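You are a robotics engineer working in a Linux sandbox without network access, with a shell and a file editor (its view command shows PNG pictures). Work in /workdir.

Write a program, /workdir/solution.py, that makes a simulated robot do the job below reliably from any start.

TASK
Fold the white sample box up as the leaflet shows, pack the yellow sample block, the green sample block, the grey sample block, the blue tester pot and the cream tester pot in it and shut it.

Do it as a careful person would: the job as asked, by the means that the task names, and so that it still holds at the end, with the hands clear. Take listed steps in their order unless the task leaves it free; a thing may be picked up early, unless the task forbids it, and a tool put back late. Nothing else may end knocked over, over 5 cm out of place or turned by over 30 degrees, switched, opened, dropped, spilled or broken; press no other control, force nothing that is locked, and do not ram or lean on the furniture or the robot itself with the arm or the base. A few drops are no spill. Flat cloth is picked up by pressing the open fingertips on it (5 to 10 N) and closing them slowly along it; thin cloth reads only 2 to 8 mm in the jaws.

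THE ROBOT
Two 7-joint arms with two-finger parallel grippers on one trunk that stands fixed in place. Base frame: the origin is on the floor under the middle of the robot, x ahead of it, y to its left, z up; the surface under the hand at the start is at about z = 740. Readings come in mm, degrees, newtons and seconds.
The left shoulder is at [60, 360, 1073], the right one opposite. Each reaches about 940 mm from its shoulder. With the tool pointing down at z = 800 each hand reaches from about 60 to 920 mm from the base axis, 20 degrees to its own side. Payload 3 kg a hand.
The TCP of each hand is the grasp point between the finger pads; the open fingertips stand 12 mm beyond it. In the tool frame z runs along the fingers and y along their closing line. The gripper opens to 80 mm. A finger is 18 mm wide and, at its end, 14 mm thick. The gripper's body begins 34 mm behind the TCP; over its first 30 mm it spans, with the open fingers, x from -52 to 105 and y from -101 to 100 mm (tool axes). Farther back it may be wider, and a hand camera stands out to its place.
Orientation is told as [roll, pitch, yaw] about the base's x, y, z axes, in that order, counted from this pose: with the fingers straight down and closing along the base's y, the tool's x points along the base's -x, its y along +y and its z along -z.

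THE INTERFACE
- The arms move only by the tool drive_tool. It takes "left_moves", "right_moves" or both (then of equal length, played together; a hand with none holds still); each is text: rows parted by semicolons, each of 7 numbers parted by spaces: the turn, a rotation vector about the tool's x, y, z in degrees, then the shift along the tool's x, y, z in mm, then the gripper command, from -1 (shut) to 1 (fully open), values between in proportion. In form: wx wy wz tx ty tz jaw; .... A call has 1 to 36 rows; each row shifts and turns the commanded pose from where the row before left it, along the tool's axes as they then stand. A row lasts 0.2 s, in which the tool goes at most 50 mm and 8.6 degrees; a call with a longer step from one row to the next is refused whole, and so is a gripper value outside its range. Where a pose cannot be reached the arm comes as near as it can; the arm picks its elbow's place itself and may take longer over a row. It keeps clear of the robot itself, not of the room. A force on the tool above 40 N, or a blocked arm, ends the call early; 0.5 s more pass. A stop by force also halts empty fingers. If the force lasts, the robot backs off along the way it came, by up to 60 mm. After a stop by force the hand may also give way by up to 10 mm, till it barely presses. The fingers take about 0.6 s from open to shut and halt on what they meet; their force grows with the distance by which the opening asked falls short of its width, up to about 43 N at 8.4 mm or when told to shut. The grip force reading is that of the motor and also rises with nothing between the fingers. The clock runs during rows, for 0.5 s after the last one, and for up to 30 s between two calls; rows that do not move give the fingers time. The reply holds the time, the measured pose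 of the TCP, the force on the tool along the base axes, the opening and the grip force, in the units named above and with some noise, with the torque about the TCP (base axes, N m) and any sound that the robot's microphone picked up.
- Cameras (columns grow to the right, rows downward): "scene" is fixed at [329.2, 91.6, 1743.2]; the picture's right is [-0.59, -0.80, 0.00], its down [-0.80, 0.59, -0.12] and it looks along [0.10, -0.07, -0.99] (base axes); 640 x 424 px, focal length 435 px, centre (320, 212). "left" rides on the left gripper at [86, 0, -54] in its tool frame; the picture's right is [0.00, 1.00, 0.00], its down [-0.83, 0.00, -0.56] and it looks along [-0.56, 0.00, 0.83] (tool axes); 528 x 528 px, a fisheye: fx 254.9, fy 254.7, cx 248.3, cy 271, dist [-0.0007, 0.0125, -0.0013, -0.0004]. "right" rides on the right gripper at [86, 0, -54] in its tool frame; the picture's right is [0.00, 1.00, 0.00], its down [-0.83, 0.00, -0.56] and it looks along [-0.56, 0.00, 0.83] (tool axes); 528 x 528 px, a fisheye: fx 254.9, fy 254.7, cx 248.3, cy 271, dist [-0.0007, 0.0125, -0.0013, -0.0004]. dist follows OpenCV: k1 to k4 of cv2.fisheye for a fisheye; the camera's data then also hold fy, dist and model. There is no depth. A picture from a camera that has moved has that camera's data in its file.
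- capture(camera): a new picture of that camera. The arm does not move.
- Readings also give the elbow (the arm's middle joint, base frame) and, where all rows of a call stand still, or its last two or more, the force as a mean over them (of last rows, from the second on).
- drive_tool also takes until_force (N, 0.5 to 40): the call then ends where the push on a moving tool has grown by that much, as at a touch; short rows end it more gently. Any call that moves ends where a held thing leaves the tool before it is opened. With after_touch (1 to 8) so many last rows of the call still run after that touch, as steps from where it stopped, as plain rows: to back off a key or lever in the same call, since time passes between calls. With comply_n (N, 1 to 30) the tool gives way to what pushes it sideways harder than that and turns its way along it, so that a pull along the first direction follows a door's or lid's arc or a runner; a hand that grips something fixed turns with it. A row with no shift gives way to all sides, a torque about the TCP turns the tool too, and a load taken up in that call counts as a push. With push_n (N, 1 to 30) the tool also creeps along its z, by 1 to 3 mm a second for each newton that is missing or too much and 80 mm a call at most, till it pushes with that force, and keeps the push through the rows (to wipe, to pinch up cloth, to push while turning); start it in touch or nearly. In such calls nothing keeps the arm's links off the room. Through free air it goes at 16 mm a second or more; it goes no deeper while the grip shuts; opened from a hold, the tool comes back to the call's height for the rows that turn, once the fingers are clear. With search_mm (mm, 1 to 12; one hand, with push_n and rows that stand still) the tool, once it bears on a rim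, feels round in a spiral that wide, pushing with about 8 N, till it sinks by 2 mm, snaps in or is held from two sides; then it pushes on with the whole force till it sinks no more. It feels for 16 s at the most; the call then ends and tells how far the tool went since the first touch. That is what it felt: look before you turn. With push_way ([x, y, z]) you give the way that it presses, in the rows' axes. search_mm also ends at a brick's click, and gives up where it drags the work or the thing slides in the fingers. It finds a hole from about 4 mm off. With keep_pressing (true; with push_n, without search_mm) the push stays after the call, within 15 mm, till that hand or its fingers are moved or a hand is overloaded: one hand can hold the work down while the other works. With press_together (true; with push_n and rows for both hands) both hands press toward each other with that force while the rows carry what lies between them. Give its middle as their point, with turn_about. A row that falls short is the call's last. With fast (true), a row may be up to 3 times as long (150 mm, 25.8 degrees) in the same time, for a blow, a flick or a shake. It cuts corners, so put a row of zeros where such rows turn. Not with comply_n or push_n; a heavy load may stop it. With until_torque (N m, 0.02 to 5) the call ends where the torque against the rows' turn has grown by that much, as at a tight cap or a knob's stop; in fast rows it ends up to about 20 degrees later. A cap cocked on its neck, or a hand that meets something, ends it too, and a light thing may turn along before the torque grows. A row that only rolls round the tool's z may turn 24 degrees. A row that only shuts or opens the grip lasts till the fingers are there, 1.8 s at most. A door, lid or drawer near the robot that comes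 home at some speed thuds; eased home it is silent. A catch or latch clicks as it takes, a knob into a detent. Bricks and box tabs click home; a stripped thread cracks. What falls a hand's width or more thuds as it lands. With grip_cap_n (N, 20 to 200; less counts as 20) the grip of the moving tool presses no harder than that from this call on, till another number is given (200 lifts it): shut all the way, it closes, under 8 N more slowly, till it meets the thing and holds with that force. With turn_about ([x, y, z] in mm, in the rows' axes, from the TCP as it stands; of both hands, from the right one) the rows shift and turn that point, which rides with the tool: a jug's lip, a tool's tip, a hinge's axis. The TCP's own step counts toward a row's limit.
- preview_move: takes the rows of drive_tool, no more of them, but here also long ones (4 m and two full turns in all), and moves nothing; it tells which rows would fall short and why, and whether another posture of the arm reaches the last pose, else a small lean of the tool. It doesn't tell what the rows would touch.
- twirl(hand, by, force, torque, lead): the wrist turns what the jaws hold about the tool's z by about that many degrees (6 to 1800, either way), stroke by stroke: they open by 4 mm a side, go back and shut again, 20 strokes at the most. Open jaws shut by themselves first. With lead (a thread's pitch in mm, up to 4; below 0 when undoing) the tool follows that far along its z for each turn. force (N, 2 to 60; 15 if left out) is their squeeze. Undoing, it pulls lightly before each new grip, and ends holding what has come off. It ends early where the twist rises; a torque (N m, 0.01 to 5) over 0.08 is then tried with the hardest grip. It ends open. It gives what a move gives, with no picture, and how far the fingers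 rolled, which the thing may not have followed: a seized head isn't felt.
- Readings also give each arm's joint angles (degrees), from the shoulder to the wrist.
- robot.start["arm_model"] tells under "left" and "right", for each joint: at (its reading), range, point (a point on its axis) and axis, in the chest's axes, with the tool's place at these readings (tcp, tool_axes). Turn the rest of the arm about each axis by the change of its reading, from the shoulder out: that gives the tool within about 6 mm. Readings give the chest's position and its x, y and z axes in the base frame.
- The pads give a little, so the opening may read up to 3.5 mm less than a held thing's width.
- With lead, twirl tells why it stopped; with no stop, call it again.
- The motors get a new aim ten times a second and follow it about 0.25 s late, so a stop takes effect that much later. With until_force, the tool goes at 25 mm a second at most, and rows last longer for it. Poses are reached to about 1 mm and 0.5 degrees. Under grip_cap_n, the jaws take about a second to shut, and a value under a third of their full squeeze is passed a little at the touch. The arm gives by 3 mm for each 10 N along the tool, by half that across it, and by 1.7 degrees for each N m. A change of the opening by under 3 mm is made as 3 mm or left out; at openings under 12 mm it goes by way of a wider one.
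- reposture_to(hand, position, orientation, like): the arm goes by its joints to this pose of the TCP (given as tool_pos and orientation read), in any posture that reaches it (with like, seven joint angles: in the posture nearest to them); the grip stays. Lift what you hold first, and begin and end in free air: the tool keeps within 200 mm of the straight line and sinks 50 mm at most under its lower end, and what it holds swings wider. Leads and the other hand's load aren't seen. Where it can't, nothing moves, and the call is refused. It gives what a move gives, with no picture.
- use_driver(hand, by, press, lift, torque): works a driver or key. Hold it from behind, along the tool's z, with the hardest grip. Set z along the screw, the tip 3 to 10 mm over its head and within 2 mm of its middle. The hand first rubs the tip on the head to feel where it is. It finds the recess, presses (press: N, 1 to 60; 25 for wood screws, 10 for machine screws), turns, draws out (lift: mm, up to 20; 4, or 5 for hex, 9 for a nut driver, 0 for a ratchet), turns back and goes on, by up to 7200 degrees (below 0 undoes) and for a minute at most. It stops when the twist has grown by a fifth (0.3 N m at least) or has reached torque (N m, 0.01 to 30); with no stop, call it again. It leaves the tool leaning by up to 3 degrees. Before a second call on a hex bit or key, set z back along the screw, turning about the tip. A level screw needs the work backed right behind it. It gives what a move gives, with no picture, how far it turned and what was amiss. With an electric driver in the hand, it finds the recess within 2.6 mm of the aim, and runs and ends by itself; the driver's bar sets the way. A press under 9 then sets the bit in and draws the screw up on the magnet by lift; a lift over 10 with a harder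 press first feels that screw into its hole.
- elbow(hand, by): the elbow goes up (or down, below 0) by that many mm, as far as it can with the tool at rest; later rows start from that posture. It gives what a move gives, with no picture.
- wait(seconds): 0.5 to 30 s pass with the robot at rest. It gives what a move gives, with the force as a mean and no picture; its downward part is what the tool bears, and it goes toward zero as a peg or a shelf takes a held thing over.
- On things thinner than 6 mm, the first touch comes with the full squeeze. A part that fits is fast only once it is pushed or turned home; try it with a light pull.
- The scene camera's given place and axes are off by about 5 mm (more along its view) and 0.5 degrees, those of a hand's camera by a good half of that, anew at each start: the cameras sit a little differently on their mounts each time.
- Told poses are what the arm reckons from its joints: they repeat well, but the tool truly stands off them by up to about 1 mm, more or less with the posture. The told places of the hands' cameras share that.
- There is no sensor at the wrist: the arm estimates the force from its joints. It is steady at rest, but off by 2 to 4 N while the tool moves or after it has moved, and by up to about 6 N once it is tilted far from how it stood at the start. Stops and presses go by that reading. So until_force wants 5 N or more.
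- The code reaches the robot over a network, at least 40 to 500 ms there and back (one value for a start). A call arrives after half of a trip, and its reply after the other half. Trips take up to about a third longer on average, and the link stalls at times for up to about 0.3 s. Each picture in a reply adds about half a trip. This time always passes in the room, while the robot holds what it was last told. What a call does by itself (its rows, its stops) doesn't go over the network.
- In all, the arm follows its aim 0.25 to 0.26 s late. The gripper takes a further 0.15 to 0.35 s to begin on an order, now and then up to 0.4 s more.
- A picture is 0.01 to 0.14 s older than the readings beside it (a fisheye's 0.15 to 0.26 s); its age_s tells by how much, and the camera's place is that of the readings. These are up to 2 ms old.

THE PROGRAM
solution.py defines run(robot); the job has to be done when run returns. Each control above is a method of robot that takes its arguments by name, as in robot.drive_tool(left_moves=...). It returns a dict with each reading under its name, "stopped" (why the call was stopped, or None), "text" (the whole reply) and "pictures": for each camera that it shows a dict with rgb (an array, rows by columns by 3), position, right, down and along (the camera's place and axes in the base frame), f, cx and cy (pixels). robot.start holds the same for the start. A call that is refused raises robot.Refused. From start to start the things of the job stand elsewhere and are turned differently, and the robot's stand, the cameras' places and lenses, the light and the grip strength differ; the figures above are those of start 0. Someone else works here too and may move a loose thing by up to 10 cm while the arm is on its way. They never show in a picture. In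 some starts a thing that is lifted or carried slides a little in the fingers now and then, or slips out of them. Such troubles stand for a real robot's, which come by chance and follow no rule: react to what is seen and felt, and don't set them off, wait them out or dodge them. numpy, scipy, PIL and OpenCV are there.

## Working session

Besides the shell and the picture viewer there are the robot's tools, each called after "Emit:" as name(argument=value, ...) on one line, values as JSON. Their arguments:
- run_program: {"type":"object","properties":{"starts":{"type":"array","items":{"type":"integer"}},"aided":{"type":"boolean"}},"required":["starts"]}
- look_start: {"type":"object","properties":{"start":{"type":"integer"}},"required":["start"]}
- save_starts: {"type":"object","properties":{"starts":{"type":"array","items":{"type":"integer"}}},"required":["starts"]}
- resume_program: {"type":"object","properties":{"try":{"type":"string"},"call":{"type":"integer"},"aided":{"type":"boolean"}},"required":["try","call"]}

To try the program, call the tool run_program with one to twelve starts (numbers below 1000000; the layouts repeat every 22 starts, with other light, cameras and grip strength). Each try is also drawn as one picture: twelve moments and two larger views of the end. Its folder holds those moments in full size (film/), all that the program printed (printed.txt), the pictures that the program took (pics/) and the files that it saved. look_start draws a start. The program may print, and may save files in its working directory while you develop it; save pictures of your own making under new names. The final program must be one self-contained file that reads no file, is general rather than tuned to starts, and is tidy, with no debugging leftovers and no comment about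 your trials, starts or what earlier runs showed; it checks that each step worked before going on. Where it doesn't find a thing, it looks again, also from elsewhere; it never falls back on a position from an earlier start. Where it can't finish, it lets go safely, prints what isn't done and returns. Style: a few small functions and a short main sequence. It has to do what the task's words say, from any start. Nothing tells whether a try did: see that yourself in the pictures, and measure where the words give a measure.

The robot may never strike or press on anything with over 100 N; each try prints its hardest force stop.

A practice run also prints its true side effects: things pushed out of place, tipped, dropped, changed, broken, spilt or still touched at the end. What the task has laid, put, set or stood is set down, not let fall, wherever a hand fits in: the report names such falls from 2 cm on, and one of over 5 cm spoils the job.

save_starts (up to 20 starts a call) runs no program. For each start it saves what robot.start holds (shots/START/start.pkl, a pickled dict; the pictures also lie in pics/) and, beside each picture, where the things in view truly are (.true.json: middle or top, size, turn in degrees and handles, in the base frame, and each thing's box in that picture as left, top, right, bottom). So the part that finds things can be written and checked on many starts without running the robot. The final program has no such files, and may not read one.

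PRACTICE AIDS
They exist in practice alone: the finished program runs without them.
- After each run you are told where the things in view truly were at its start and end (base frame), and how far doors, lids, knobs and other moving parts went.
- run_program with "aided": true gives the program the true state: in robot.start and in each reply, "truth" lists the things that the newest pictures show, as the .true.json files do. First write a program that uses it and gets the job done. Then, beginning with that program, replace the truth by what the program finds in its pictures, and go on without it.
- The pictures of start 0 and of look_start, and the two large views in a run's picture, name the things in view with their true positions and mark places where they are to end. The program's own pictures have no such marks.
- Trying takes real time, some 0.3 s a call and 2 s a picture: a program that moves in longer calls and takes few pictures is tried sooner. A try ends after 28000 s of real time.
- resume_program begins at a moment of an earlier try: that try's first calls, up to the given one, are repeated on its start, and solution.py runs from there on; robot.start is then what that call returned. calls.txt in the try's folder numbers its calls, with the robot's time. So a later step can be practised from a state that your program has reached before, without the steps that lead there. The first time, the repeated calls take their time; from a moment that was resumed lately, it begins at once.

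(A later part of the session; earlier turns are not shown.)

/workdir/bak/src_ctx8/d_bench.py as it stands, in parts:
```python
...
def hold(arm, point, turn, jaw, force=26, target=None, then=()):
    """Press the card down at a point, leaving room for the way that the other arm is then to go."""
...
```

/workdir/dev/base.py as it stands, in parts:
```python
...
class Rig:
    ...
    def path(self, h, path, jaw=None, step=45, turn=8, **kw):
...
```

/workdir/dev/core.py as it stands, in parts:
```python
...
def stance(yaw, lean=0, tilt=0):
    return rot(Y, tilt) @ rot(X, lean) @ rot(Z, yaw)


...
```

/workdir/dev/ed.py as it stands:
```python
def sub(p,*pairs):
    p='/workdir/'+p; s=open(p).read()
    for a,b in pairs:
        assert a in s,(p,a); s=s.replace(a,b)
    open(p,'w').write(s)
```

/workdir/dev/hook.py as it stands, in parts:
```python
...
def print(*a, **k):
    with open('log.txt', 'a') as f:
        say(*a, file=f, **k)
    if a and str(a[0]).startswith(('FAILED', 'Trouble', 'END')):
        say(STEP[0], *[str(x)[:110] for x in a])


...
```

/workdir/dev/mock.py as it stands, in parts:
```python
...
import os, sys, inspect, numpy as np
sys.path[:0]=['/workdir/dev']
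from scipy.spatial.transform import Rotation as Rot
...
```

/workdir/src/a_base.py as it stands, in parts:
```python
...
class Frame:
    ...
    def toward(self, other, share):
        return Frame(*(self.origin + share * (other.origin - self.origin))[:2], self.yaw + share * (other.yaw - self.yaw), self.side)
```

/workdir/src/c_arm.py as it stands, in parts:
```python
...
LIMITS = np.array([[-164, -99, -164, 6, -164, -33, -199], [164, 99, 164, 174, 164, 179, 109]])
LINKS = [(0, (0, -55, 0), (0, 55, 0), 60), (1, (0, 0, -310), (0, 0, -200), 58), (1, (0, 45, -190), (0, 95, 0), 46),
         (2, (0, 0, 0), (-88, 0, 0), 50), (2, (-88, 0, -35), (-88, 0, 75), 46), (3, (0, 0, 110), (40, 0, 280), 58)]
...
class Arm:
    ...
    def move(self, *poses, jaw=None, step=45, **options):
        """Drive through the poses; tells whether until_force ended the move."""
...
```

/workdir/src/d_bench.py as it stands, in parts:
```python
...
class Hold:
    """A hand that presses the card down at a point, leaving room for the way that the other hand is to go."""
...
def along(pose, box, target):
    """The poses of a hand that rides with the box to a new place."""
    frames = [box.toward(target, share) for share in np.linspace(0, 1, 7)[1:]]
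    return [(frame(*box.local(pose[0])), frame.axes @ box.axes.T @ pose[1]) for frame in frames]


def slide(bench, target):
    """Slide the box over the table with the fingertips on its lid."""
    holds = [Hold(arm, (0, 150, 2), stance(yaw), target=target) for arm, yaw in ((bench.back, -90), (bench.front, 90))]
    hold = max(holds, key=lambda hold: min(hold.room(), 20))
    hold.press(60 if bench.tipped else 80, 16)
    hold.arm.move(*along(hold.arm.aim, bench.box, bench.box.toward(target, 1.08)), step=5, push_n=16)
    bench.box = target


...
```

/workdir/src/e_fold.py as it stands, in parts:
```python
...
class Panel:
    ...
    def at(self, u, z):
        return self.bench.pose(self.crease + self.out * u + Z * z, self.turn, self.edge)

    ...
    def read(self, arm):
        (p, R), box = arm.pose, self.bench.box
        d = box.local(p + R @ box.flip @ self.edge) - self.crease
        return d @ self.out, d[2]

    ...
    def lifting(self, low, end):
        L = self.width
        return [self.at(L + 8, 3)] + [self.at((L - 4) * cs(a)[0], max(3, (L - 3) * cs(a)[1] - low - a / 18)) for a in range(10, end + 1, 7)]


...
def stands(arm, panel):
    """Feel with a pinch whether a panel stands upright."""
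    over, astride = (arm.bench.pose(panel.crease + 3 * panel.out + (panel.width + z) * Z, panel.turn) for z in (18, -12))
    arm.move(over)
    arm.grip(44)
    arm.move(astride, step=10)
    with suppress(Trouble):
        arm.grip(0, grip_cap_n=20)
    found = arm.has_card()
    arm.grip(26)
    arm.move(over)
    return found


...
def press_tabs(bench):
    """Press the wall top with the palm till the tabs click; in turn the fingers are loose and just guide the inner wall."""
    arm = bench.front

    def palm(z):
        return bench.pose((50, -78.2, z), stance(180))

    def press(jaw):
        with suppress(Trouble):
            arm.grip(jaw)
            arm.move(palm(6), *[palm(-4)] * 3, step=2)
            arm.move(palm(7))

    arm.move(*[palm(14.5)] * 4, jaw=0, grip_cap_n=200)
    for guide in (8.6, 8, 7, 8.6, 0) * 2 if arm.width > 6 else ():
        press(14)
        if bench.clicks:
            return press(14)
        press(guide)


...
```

```bash
cd /workdir; cat src/b_eye.py; cat dev/ed.py; cat dall; cat dev/hook.py
```

```text
# ---------------------------------------------------------------- seeing

def outline(corners, drop=0, spacing=12):
    """Rows of (x, y, z, normal x, normal y, height of the side face) along anticlockwise corners."""
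    rows = []
    for a, b in zip(np.array(corners, float), np.array(corners[1:], float)):
        count = max(1, round(np.linalg.norm(b - a) / spacing))
        normal = np.cross(b - a, Z)[:2] / np.linalg.norm((b - a)[:2])
        rows += [(*(a + (b - a) * (k + .5) / count), *normal, drop) for k in range(count)]
    return np.array(rows)


def mirrored(*parts):
    half = np.vstack(parts)
    return np.vstack([half, half * [-1, 1, 1, -1, 1, 1]])


WINGS = mirrored(outline([(90, 142, 2), (101, 153, 2), (115.5, 177, 2), (115.5, 261, 2), (88, 270.5, 2)], 2, 6))
FLAP = mirrored(outline([(69.5, 290, 2), (61.5, 320, 2), (0, 320, 2)], 2, 6))
BENT_FLAP = mirrored(outline([(69.5, 287, 8), (61.5, 307, 30), (0, 307, 30)], 0, 4))
FRONT = mirrored(outline([(0, -179.5, 3), (28, -179.5, 3)], 3, 6), outline([(28, -182, 3), (60, -182, 3)], 3, 6),
                 outline([(76, -179.5, 3), (77.5, -142, 3)], 3, 6))
SIDES = mirrored(outline([(126, -117, 3), (126, -80, 3), (128, -77, 3), (128, 77, 3), (126, 80, 3), (126, 113, 3)], 3, 6))
TRAY = mirrored(outline([(0, -83, 50), (83, -83, 50), (83, 70, 48.5)], 48, 6))
LID = np.vstack([WINGS, FLAP])
BLANK = np.vstack([LID, FRONT, SIDES])
LEAFLET = outline([(-210, 0, 0), (210, 0, 0)], 0, 6)
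LABEL = mirrored(outline([(0, -22.5, 18), (15, -22.5, 18), (15, -9.5, 18), (0, -9.5, 18)], 0, 5))
BLOCK = np.vstack([mirrored(outline([(0, -27.5, 18), (20, -27.5, 18), (20, 27.5, 18), (0, 27.5, 18)], 18, 5)), LABEL * [1, 1, 1, -1, -1, 1]])
POT = mirrored(outline([(21 * cs(a)[1], -21 * cs(a)[0], 19) for a in range(0, 181, 18)], 8))
COLOURS = {'yellow sample block': [(.33, -.66, -.4)], 'green sample block': [(-.29, -.39, -.8), (-.15, -.17, -.2)],
           'grey sample block': [], 'blue tester pot': [(-.52, .38, -.8)], 'cream tester pot': [(.16, -.31, .05)]}


class View:
    """A picture as log brightness and hue, with the table as its neutral grey."""

    def __init__(self, picture, mount=np.zeros(6)):
        self.lens = picture
        self.remount(mount)
        rgb = cv2.GaussianBlur(picture['rgb'].astype(np.float32), (0, 0), .7) + 3
        if picture.get('model') == 'fisheye':
            rows, columns = np.indices(rgb.shape[:2])
            rgb[(rows > 330) | (np.hypot(columns - picture['cx'], rows - picture['cy']) > 285)] = np.nan
        table = grid((350, 800, 15), (-320, 320, 15), (TABLE, TABLE, 1))
        rgb /= [np.nanmedian(self.sample(rgb[..., k] / rgb.mean(2), table)) for k in range(3)]
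        chroma = (rgb[..., ::2] - rgb[..., 1:2]) / (rgb.mean(2, keepdims=True) + 10)
        self.bright = np.log(rgb.mean(2) / np.nanmedian(self.sample(rgb.mean(2), table)))
        self.hue = chroma / (np.linalg.norm(chroma, axis=2, keepdims=True) + .3)

    def remount(self, mount):
        """Correct the camera's told place by a shift (mm) and a turn (fifths of a degree)."""
        axes = np.array([self.lens[key] for key in ('right', 'down', 'along')]).T
        self.place, self.axes = self.lens['position'] + axes @ mount[:3], axes @ rot(mount[3:], .2)

    def sample(self, image, points):
        lens = self.lens
        x, y, z = np.moveaxis((points - self.place) @ self.axes, -1, 0)
        r = np.hypot(x, y) + 1e-9
        t = np.minimum(np.arctan2(r, z), 1.5)
        t = t * np.polyval([*lens['dist'][::-1], 1], t * t) if lens.get('model') == 'fisheye' else np.tan(t)
        pixels = [lens['cy'] + lens.get('fy', lens['f']) * t * y / r, lens['cx'] + lens['f'] * t * x / r]
        return map_coordinates(image, pixels, order=1, cval=np.nan)

    def white(self):
        return self.bright / .35

    def card(self):
        """High on the card's white faces and on its brown cut edges."""
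        return self.white() + self.hue @ [5, -5]

    def pale(self):
        """The brightness of whatever is grey, in warm light or in cold."""
        tint = cv2.GaussianBlur(self.hue, (3, 3), 1) @ [[4.8, .5], [1.4, -1.7]]
        return np.where(np.linalg.norm(tint, axis=2) < 1, self.bright / .7, np.nan)

    def like(self, colours):
        """High where the picture has one of the colours' hues and at least its brightness."""
        return 2 * np.exp(np.max([3 * np.minimum(0, self.bright - dimmest) - 2.5 * ((self.hue - hue) ** 2).sum(2) / np.dot(hue, hue)
                                  for *hue, dimmest in colours], axis=0))

    def steps(self, image, shape, poses, reach):
        """For each pose (x, y, yaw) and outline point, how much the image falls from inside to outside."""
        c, s = cs(poses[:, 2:])
        edge, normal = (np.stack([c * x - s * y, s * x + c * y, 0 * c * x], -1) for x, y in (shape.T[:2], shape.T[3:5]))
        edge += (poses * [1, 1, 0])[:, None] + np.outer(TABLE + shape[:, 2], Z)
        seen_face = (((self.place - edge) * normal).sum(2) > 0) * shape[:, 5]
        outside = edge + reach * normal - seen_face[..., None] * Z
        return np.tanh(self.sample(image, edge - reach * normal) - self.sample(image, outside))


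def fit(views, paint, shape, poses, step, finest=3.5, sense=np.array):
    """Beam search for the pose at which the outline parts the painted pictures best, and its score."""
    images = [paint(view) for view in views]
    around = grid(*[(-1, 1, 1)] * 3) * [1, 1, 114 / np.ptp(shape[:, :2], axis=0).max()]
    while True:
        points = shape[::1 + len(poses) * len(shape) // 2000000]
        steps = sense([view.steps(image, points, poses, max(step, finest)) for view, image in zip(views, images)])
        steps = np.nansum(steps, 0) / np.maximum(np.isfinite(steps).sum(0), 1)
        scores = steps.mean(1) - steps.std(1) / 3
        if step < .2:
            return poses[scores.argmax()], scores.max()
        step /= 2
        best = poses[np.argsort(-scores)[:int(10 + 10 * step)]]
        poses = np.unique((best[:, None] + around * step).reshape(-1, 3).round(3), axis=0)


def calibrate(views, pose):
    """The error of a camera's mount that makes its views of the flat blank agree."""
    images = [view.white() for view in views]

    def misfit(guess, reach):
        for view in views:
            view.remount(guess[3:])
        at = (pose + guess[:3] * [1, 1, .2])[None]
        return .002 * guess[3:] @ guess[3:] - sum(np.nansum(view.steps(image, BLANK, at, reach)) for view, image in zip(views, images))

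    guess = np.zeros(9)
    for reach in (6, 3, 2):
        guess = minimize(misfit, guess, (reach,), options={'eps': .02, 'maxiter': 60}).x
    return guess[3:]


def sub(p,*pairs):
    p='/workdir/'+p; s=open(p).read()
    for a,b in pairs:
        assert a in s,(p,a); s=s.replace(a,b)
    open(p,'w').write(s)
#!/bin/bash
# mock over layouts
echo "$@" | tr ' ' '\n' | OMP_NUM_THREADS=1 xargs -P2 -I{} sh -c 'timeout 900 python3 dev/dry2.py {} > /tmp/dry{}.txt 2>&1'
for s in "$@"; do grep -v '^   ' /tmp/dry$s.txt | tail -${N:-5} | cut -c1-${W:-330}; grep '^   [0-9R]' /tmp/dry$s.txt | cut -c1-110 | head -${N:-5}; done


# ================================================================ DEV HOOK
import json, time, traceback
TRUTH, CALLS, CLOCK, SHOWN = {}, [0], [0], {}


say = print


def print(*a, **k):
    with open('log.txt', 'a') as f:
        say(*a, file=f, **k)
    if a and str(a[0]).startswith(('FAILED', 'Trouble', 'END')):
        say(STEP[0], *[str(x)[:110] for x in a])


STEP, BENCH = [0], []


def peek(tag, arm):
    if PEEK:
        r = arm.bench.robot.wait(seconds=.5)
        for a in arm.bench.arms:
            arm.bench.robot.capture(camera=a.name)
        print('     ', tag, 'tip', np.round(arm.bench.box.local(arm.pose[0] + arm.pose[1][:, 2] * TIP), 1), 'w', arm.width, 'F', np.round(r[arm.name + '_wrist_force']), end='')
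        hinges()


def note(tag, *v):
    print('   ', tag, *[np.round(x, 1) if not isinstance(x, str) else x for x in v])


class Spy:
    def __init__(self, robot):
        self.r, self.start, self.Refused = robot, robot.start, robot.Refused

    def __getattr__(self, name):
        def call(**k):
            r = getattr(self.r, name)(**k)
            CALLS[0] += 1
            CLOCK[0] = r.get('time_s', CLOCK[0])
            if name != 'capture' and BENCH and BENCH[0].box:
                b, f = BENCH[0], [f for f in traceback.extract_stack() if f.name not in ('call', 'move', 'grip', 'touch', 'press', 'g')][-1]
                line = '%d %s:%d ' % (CALLS[0], f.name, f.lineno)
                for tag, a in (('F', b.front), ('B', b.back)) if hasattr(b, 'front') else ():
                    p, o = np.array(r[a.name + '_tool_pos']), r[a.name + '_orientation']
                    p = b.box.local(p + (Rotation.from_euler('xyz', o, degrees=True).as_matrix() @ DOWN)[:, 2] * TIP)
                    if p[2] < 300:
                        line += '%s(%.1f %.1f %.1f) w%.1f f[%d %d %d] ' % (tag, *p, r[a.name + '_gripper_width'], *np.round(np.array(r[a.name + '_wrist_force']) @ b.box.axes))
                say(line + str(r['stopped'] or '')[:260], file=open('replies.txt', 'a'))
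            if name == 'capture':
                TRUTH.update({t['name']: dict(t, at=CALLS[0]) for t in r.get('truth', [])})
            if (r.get('stopped') and ('until_force' not in k or 'its limit' in r['text'])) or 'out of reach' in r['text']:
                print('    !! call', CALLS[0], ['%s:%d' % (f.name, f.lineno) for f in traceback.extract_stack()[-4:-2]], str(r['stopped'])[:70], [l[:150] for l in r['text'].split('\n') if 'out of reach' in l], *[np.round(r[n + '_joint angles']).astype(int).tolist() for n in ('left', 'right')])
            if 'heard' in r['text']:
                print('    >> call', CALLS[0], [l for l in r['text'].split('\n') if 'heard' in l])
            return r
        return call


def hinges():
    b = TRUTH.get('white sample box')
    if b:
        now = {''.join(w[0] for w in n[17:].split()): round(t.get('now', 0)) for n, t in sorted(TRUTH.items()) if n.startswith('white sample box ')}
        now['tilt'] = round(b['tilt'])
        print('', *['%s=%d' % (k, v) for k, v in now.items() if abs(v - SHOWN.get(k, 0)) > 1], end='')
        SHOWN.update({k: v for k, v in now.items() if abs(v - SHOWN.get(k, 0)) > 1})
    print()


def err(name, x, y, yaw, period=360):
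    t = TRUTH.get(name)
    return '%s(%.1f %.1f %.1f)' % (name.split()[0], x - t['centre'][0], y - t['centre'][1], wrap(yaw - t['yaw'], period)) if t else ''


def spy(owner, name, after):
    f = owner[name] if isinstance(owner, dict) else getattr(owner, name)

    def g(*a, **k):
        r = f(*a, **k)
        after(r, *a)
        return r
    g.__name__ = name
    owner.__setitem__(name, g) if isinstance(owner, dict) else setattr(owner, name, g)


SCORE, SCORES = [0], []
spy(globals(), 'fit', lambda r, *a: SCORE.__setitem__(0, r[1]))
spy(Bench, 'find_box', lambda r, b, *a: (print('    call', CALLS[0], 'box', np.round([r.x, r.y, r.yaw], 1), *SCORES, err('white sample box', r.x, r.y, r.yaw, 180)[5:], end=''), hinges(), SCORES.clear()))
def items_seen(r, b, *a):
    bad = [err(n, i.frame.x, i.frame.y, i.frame.yaw * i.block, 180 if i.block else 1e-3) for n, i in b.items.items() if n in TRUTH and np.hypot(*(i.frame.origin[:2] - TRUTH[n]['centre'][:2])) > 5.5]
    if bad or len(b.items) + len(b.packed) < 5:
        print('    items', len(b.items), *bad)


spy(Bench, 'find_items', items_seen)
spy(Bench, 'fit_box', lambda r, b, v, shape, far, step: SCORES.append('%d:%.2f' % (far, r[1])))
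spy(Bench, 'find_leaflet', lambda r, b, f: note('leaflet', [b.leaflet.x, b.leaflet.y, b.leaflet.yaw], SCORE[0] * 10))
spy(globals(), 'next_slot', lambda r, b, *a: (r[1] or r[0] != SLOTS[len(b.packed)]) and note('slot', r[0][0], r[0][1:], r[1]))
spy(Bench, 'tour', lambda r, b, a: note('tour', a.name))
spy(Bench, 'find_end', lambda r, b: note('end', b.end))
spy(globals(), 'calibrate', lambda r, *a: note('mount', r))
spy(globals(), 'take', lambda r, b, arm, item, *a: note('took', item.name, arm.name, arm.width, err(item.name, b.items[item.name].frame.x, b.items[item.name].frame.y, b.items[item.name].frame.yaw, 180)))


def pk(b, tag):
    t0 = CALLS[0]
    for c in ('scene', b.front.name, b.back.name):
        b.robot.capture(camera=c)
    h = {''.join(w[0] for w in n[17:].split()): t.get('now', 0) for n, t in TRUTH.items() if n.startswith('white sample box ') and t['at'] > t0}
    s = ' '.join('%s=%.1f' % (k, h[k]) for k in ('fw', 'wt', 'iw', 'ls', 'rs', 'lfe', 'rfe') if k in h)
    if all(k in h for k in ('fw', 'wt', 'iw')):
        a = np.cumsum([h['fw'], h['wt'], h['iw']])
        s += ' tab(%.1f %.1f)' % (-81.5 - cs(a)[0] @ [47.3, 6.6, 47.1], 1.5 + cs(a)[1] @ [47.3, 6.6, 47.1])
    arm = b.front
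    print(tag, np.round(b.box.local(arm.pose[0] + arm.pose[1][:, 2] * TIP), 1)[1:], 'w', arm.width, s, 'clicks', b.clicks)


for _n in ('grip', 'move'):
    spy(Arm, _n, lambda r, a, *k, _n=_n: PEEK and a is getattr(a.bench, 'front', 0) and traceback.extract_stack()[-3].name in ('press_tabs', 'press') and 'press_tabs' in [f.name for f in traceback.extract_stack()] and len(k) > 1 and pk(a.bench, '  %s B%.1f' % (_n, a.other.pose[0][2] - 752)))


def save(*a):
    say(*a, file=open('states.txt', 'a'), flush=True)


def dump(b):
    F = lambda f: f and [round(float(v), 2) for v in (f.x, f.y, f.yaw)] + [f.side]
    return json.dumps(dict(call=CALLS[0], leaflet=F(b.leaflet), end=float(b.end), box=F(b.box), upright=b.upright, packed={n: F(i.frame)[:3] + [l] for n, (i, l) in b.packed.items()}, clicks=b.clicks,
                           items={n: F(i.frame)[:3] for n, i in b.items.items()}, mounts=[np.round(a.mount, 2).tolist() for a in b.arms]))


def run(robot):
    b = Bench(Spy(robot))
    BENCH.append(b)
    if STATE:
        CALLS[0] = STATE['call']
        b.leaflet, b.box, b.upright, b.packed = Frame(*STATE['leaflet']), Frame(*STATE['box']), STATE['upright'], {}
        for k, n in enumerate(STATE['packed']):
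            v = STATE['packed'][n] if isinstance(STATE['packed'], dict) else (*SLOTS[k][1:], 0)
            b.packed[n] = Item(n, *v[:3]), v[3]
        b.end, b.clicks, b.tipped = STATE['end'], STATE['clicks'], FIRST > 8
        b.items = {n: Item(n, *v) for n, v in STATE['items'].items()}
        b.back, b.front = b.arms[::b.box.side]
        for a, m in zip(b.arms, STATE['mounts']):
            a.mount = np.array(m)
    if 'test' in globals():
        return test(b)
    for i, (name, step, *arguments) in list(enumerate(steps()))[FIRST:LAST + 1]:
        save('STATE', i, dump(b))
        STEP[0] = i
        print('==', i, name, 't=%d' % CLOCK[0], 'cpu=%d' % time.process_time())
        try:
            assert insist(b, step, *arguments)
        except Exception as e:
            print('FAILED', repr(e), [(f.name, f.lineno) for f in traceback.extract_tb(e.__traceback__)][1:])
            break
    else:
        b.rest()
        save('STATE', i + 1, dump(b))
    for c in ('left', 'right', 'scene'):
        b.robot.capture(camera=c)
    hinges()
    print('END', CALLS[0], *['%s=%d' % kv for kv in SHOWN.items()])
```

```bash
cd /workdir; cat > /tmp/e1.py <<'EOF'
import sys; sys.path.insert(0,'/workdir/dev')
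from ed import sub
sub('src/d_bench.py',
("""    holds = [Hold(arm, (0, 150, 2), stance(yaw), target=target) for arm, yaw in ((bench.back, -90), (bench.front, 90))]
""","""    beyond = bench.box.toward(target, 1.08)
    holds = [Hold(arm, (0, 150, 2), stance(yaw), target=beyond) for arm, yaw in ((bench.back, -90), (bench.front, 90))]
"""),
("along(hold.arm.aim, bench.box, bench.box.toward(target, 1.08))","along(hold.arm.aim, bench.box, beyond)"))
sub('src/e_fold.py',
("""    arm.move(*[palm(14.5)] * 4, jaw=0, grip_cap_n=200)
""","""    with suppress(Trouble):
        arm.move(*[palm(14.5)] * 4, jaw=0, grip_cap_n=200)
"""),
("*[palm(-4)] * 3","*[palm(-3)] * 3"),
("return [self.at(L + 8, 3)] + [self.at((L - 4) * cs(a)[0], max(3, ","return [self.at(L + 8, 4.5)] + [self.at((L - 4) * cs(a)[0], max(4.5, "))
sub('src/c_arm.py',
("LINKS = [(0, (0, -55, 0), (0, 55, 0), 60)","LINKS = [(0, (0, -55, 0), (0, 55, 0), 72)"))
EOF
python3 /tmp/e1.py; cat dev/dry2.py
```

```text
import os,sys,json,pickle,traceback; sys.path[:0]=['.','dev']
import glob,truth,numpy as np
from mock import Mock
LEAF=json.load(open('dev/leaf.json'))
def build():
    import os; G={'note':lambda *a:None,'peek':lambda *a:None,'YY':int(os.environ.get('YY',-160))}; exec(compile(''.join(open(f).read() for f in sorted(glob.glob('src/[a-e]_*.py'))),'sol','exec'),G); return G
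def dry(s,verbose=False):
    G=build(); T=truth.load(s); st=pickle.load(open(f'shots/{s}/start.pkl','rb')); Frame=G['Frame']; L=Frame(*LEAF[str(s%22)])
    m=Mock(st['left_joint angles'],st['right_joint angles'],(L(0,96,0)[:2],L.yaw)); B=G['Bench']; A=G['Arm']; cnt={'shift':0,'slide':0,'carry_tray':0}
    name=['']
    m.tag=lambda:name[0]+'/'+[f.name for f in traceback.extract_stack() if f.filename=='sol' and f.name not in('move','go','grip','touch','rise','press','approach','<lambda>')][-1]
    m.door={12:392,13:442,5:492,1:542,20:542}.get(s%22,392); B.find_end=lambda b:b.__dict__.update(end=m.door-52); import why; why.install(G)
    A.look=lambda a:None; B.find_leaflet=lambda b,f:setattr(b,'leaflet',L)
    import time
    def fb(b,shape): b.rest(); b.upright=shape is G['TRAY'] or bool(os.environ.get('UP') and int(name[0].split()[0])>8); return b.box
    B.check_gone=lambda *a:None; B.confirm=lambda *a:(0,0)
    B.find_box=fb; G['fit']=lambda *a:(np.array([*T['white sample box']['centre'][:2],T['white sample box']['yaw']]),1); G['calibrate']=lambda *a:0
    b=B(m); b.items={n:G['Item'](n,*T[n]['centre'][:2],T[n]['yaw']) for n in G['COLOURS']}; B.find_items=lambda b:None
    G['fit_item']=lambda v,n,*a:b.items.get(n)
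    rd=G['Panel'].read; G['Panel'].read=lambda p,arm:(max(rd(p,arm)[0],p.width+1),0.)
    tk=G['take']; W=[3]
    def take(bench,arm,item,turn,way):
        if os.environ.get('V'): print(' ',name[0],item.name[:5],arm.name,turn,np.round([item.frame.x,item.frame.y,item.frame.yaw]),'->',way[-1][0].round())
        m.floor=item.width(turn); tk(bench,arm,item,turn,way)
    G['take']=take; pt=G['put']
    def put(arm,way):
        q0=arm.joints.round(); pl=[arm.plan(w) for w in way[-1:]]; r_=pt(arm,way); m.floor=3
        if os.environ.get('V'): print('      q',q0,arm.joints.round())
        return r_
    G['put']=put
    dt=m.drive_tool
    def drive(**k):
        if k.get('until_force')==8: k.pop('until_force')
        dt2=dt(**k)
        if k.get('grip_cap_n')==200: dt2['text']='click'
        for h in m.w: dt2[h+'_gripper_width']=max(m.w[h],9 if k.get('grip_cap_n')==200 else m.floor)
        return dt2
    m.floor=3; m.drive_tool=drive
    bt=B.berth; log=[]
    def berth(self,shape,gap,y,room):
        import time; t=time.time(); rs=[]
        r=bt(self,shape,gap,y,lambda:(rs.append(room()),rs[-1])[1])
        log.append('%s:(%d,%d)%d/%d'%(name[0].split()[0],-L.local(r.origin)[1],r.y,max(-99,max(rs)),len(rs)))
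        if os.environ.get('V'): print(' ',log[-1],'%.0fs'%(time.time()-t),flush=True)
        return r
    B.berth=berth
    for k in cnt:
        def w(*a,_f=G[k],_k=k): cnt[_k]+=1; return _f(*a)
        G[k]=w
    PRED={}; pl=A.plan; go=A.go; mv=A.move; BAD={}
    def go2(a,pose,*later,**k):
        go(a,pose,*later,**k); PRED[a.name]=pl(a,pose,*later,then=k.get('then',()))[1]; PRED[a.name+'q']=a.joints.round()
    def mv2(a,*p,**k):
        r=mv(a,*p,**k)
        if b.leaflet:
            l=G['balls'](a.joints[None])[0]@a.mirror; d=(b.off_fixtures(l)-G['RADII'])[0]
            if d.min()<float(os.environ.get('R',8)) and d.min()<BAD.get((name[0],a.name),[99])[0]: BAD[name[0],a.name]=round(d.min()),'ball%d'%d.argmin(),m.tag().split('/')[1],'pred',round(PRED.get(a.name,0)),PRED.get(a.name+'q').astype(int).tolist(),a.joints.round().astype(int).tolist()
        return r
    A.go=go2; A.move=mv2; first=0
    if os.environ.get('ST'):
        run,first=os.environ['ST'].split(':'); first=int(first); S=[json.loads(l.split(' ',2)[2]) for l in open('runs/%s/states.txt'%run) if l.startswith('STATE %d '%first)][-1]
        b.leaflet,b.box,b.upright,b.end,b.clicks,b.tipped=Frame(*S['leaflet']),Frame(*S['box']),S['upright'],S['end'],S['clicks'],first>8
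        b.items={n:G['Item'](n,*v) for n,v in S['items'].items()}; b.back,b.front=b.arms[::b.box.side]
    try:
        for i,(n,f,*a) in list(enumerate(G['steps']()))[first:int(os.environ.get('LAST',99))+1]:
            name[0]='%d %s'%(i,f.__name__)
            for b.attempt in range(5):
                try: f(b,*a); break
                except G['Trouble'] as e:
                    log.append('[%d:%s]'%(i,e))
                    if b.attempt==4: raise
        b.rest(); r='ok'
    except G['Trouble'] as e:
        if 'carried' in str(e):
            for it in b.items.values():
                print(it.name,[(t,round(b.room(it,t)),[round(max(-99,x.plan(it.grasp(t))[1])) for x in b.arms]) for t in range(0,360,90)],[(round(s_),x.name,t) for s_,x,t in G['grasps'](b,it,range(0,360,30))])
        r='TROUBLE %s %s'%(name[0],e); print({n[:5]:np.round([i.frame.x,i.frame.y,i.frame.yaw]).tolist() for n,i in b.items.items()},b.box.origin)
    for k,v in BAD.items(): print('ROOM',*k,*v)
    print(*log); print(s,'side',b.box.side,'leaf',LEAF[str(s%22)],r,cnt); m.report(); sys.stdout.flush()
for s in map(int,sys.argv[1:]): dry(s)
```

```bash
cd /workdir; N=3 ./dall 12 1 5 13 20 2
```

```text
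ROOM 18 shut left 4 ball4 shut pred 3 [48, 18, -29, 120, 41, 42, -92] [52, 72, -20, 51, 42, 48, -60]
1:(262,-73)28/11 2:(153,-116)18/1 3:(183,-96)34/1 4:(183,-96)18/1 5:(183,-96)28/1 6:(203,-93)26/3 8:(188,-261)39/1 9:(188,-261)27/1 10:(252,-337)28/25 11:(133,-343)25/24 12:(193,-261)38/1 13:(247,-211)57/1 13:(247,-211)57/1 14:(247,-211)36/1 14:(247,-211)36/1 15:(247,-211)57/1 [15:the grey sample block cannot be carried to the b
12 side 1 leaf [447, -2, 98.0] ok {'shift': 13, 'slide': 8, 'carry_tray': 3}
   0 get_ready/rest | door 0 l@lr376;
   15 pack/take | hand -15 cam/l7@rr193;
   15 pack/put | leaf 4 lbody@ld64;
1:(264,22)25/3 [1:the left arm has no room] 1:(244,-16)-1/49 2:(154,23)25/1 3:(184,3)37/1 4:(184,3)19/1 5:(184,3)33/1 6:(184,3)19/1 8:(189,168)32/1 9:(189,168)40/1 10:(254,167)32/3 11:(154,168)33/1 12:(194,168)33/1 13:(249,118)38/1 13:(249,118)38/1 14:(249,118)38/1 15:(249,118)38/1 16:(249,118)38/1 17:(249,118)38/1 18:(189,118)3
1 side -1 leaf [452, 125, 85.0] ok {'shift': 9, 'slide': 8, 'carry_tray': 3}
   2 fold_side/take | leaf 4 rcam@rd19;
   2 fold_side/put | leaf 8 lbody@ld64;
ROOM 8 raise_back left -5 ball0 slide pred -2 [19, 30, 2, 94, -1, 56, -60] [31, 75, 2, 44, -2, 61, -49]
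1:(262,65)22/41 2:(133,20)11/52 3:(143,-41)29/5 4:(183,-36)18/1 5:(163,-38)30/2 6:(203,-33)26/3 8:(208,-198)30/3 [8:the left arm has no room] 8:(208,-198)30/3 9:(188,-201)32/1 10:(252,-198)20/3 11:(153,-201)20/1 12:(193,-201)30/1 13:(247,-151)38/1 14:(247,-151)35/1 15:(247,-151)19/1 15:(247,-151)19/1 16:(247,-151)36/1 17:(247,-1
5 side 1 leaf [502, 42, 98.0] ok {'shift': 10, 'slide': 10, 'carry_tray': 3}
   0 get_ready/tour | arm 11 plate/l7@rr398;
   1 fold_side/overbend | arm 19 plate/l7@rd75;
   2 fold_side/put | side -5 r@rd19;
1:(264,-85)19/3 2:(154,-86)26/1 3:(184,-66)29/1 4:(184,-66)19/1 5:(184,-66)30/1 6:(184,-66)19/1 8:(189,-231)19/1 9:(189,-231)27/1 10:(254,-230)20/3 11:(154,-271)18/4 12:(194,-231)45/1 13:(249,-181)59/1 14:(249,-181)57/1 15:(249,-181)36/1 15:(249,-181)36/1 16:(249,-181)32/1 16:(249,-181)32/1 17:(249,-181)35/1 17:(249,-181)35/1 18
13 side 1 leaf [445, 39, 92.0] ok {'shift': 8, 'slide': 7, 'carry_tray': 3}
   5 fold_ear/fold_ear | door 9 l@ld99;
   16 pack/put | leaf 9 lbody@ld64;
1:(264,-25)30/3 2:(154,-26)25/1 3:(184,-6)30/1 4:(184,-6)30/1 5:(184,-6)31/1 6:(184,-6)19/1 8:(189,-131)19/7 9:(189,-171)32/1 10:(254,-170)22/3 11:(154,-171)27/1 12:(194,-171)37/1 13:(249,-121)38/1 13:(249,-121)38/1 14:(249,-121)33/1 14:(249,-121)33/1 15:(249,-121)35/1 16:(249,-121)37/1 17:(249,-121)35/1 17:(249,-121)35/1 18:(18
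20 side 1 leaf [447, 149, 93.0] ok {'shift': 7, 'slide': 7, 'carry_tray': 3}
   18 shut/rest | side 2 r@rd126;
1:(259,25)29/1 2:(259,25)25/1 3:(259,5)30/1 4:(259,5)30/1 5:(259,5)31/1 6:(259,5)34/1 8:(259,170)26/1 9:(259,170)41/1 10:(259,170)29/1 11:(259,170)37/1 12:(259,170)33/1 13:(259,120)31/1 14:(259,120)31/1 14:(259,120)31/1 15:(259,120)31/1 16:(259,120)31/1 17:(259,120)31/1 18:(259,120)31/1
2 side -1 leaf [701, -27, -87.0] ok {'shift': 5, 'slide': 2, 'carry_tray': 2}
```

```bash
cd /workdir; cat > /tmp/t1.py <<'EOF'
import re
s=open('/workdir/dev/dry2.py').read()
s=s.replace("        r=bt(self,shape,gap,y,lambda","        print('   rest q',*[a.joints.round().astype(int).tolist() for a in self.arms])\n        r=bt(self,shape,gap,y,lambda")
s=s.replace("                    log.append('[%d:%s]'%(i,e))","                    log.append('[%d:%s]'%(i,e)); print([(f.name,f.lineno) for f in traceback.extract_tb(e.__traceback__)],*[a.joints.round().astype(int).tolist() for a in b.arms])")
exec(s)
EOF
LAST=1 V=1 python3 /tmp/t1.py 1 2>&1 | cut -c1-400 | grep -v '^      q'
```

```text
   rest q [0, 13, 6, 92, -2, 74, 7] [-56, 46, 88, 89, -46, 89, 32]
  1:(264,22)25/3 4s
  1 fold_side green left 270 [ 523.    6. -103.] -> [ 467. -274.  760.]
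   left [745.  87. 950.] [180, 184, 180] hand [280, 195, 280]
     q [ 38  43 -24  77  23  63 -86] el [ 293  221 1254]
     q [-132  -47  140   76   36   67  -91] el [ 283  190 1240]
     now [-56.  46.  88.  89. -46.  89.  32.]
     holder [  6  42  20  78  -9  61 -69]
   right [564. -40. 950.] [350, 346, 364, 208, 314, 324] hand [129, 34, 30, 117, 92, 151]
     q [-39  43  73 119 -38  46 -31] el [ 290 -443 1289]
     q [-108  -20  136  119   39   47  -82] el [ 166 -222 1350] lim@2=24
[('dry', 69), ('fold_side', 1043), ('press', 851), ('approach', 426), ('go2', 53), ('go2', 17), ('go', 413)] [66, 53, -93, 89, 53, 93, -24] [-56, 46, 88, 89, -46, 89, 32]
   rest q [66, 53, -93, 89, 53, 93, -24] [-56, 46, 88, 89, -46, 89, 32]
  1:(244,-16)-1/49 40s
  1 fold_side grey  left 0 [545. 124.  68.] -> [ 484. -215.  760.]
1:(264,22)25/3 [1:the left arm has no room] 1:(244,-16)-1/49
1 side -1 leaf [452, 125, 85.0] ok {'shift': 2, 'slide': 2, 'carry_tray': 0}
```

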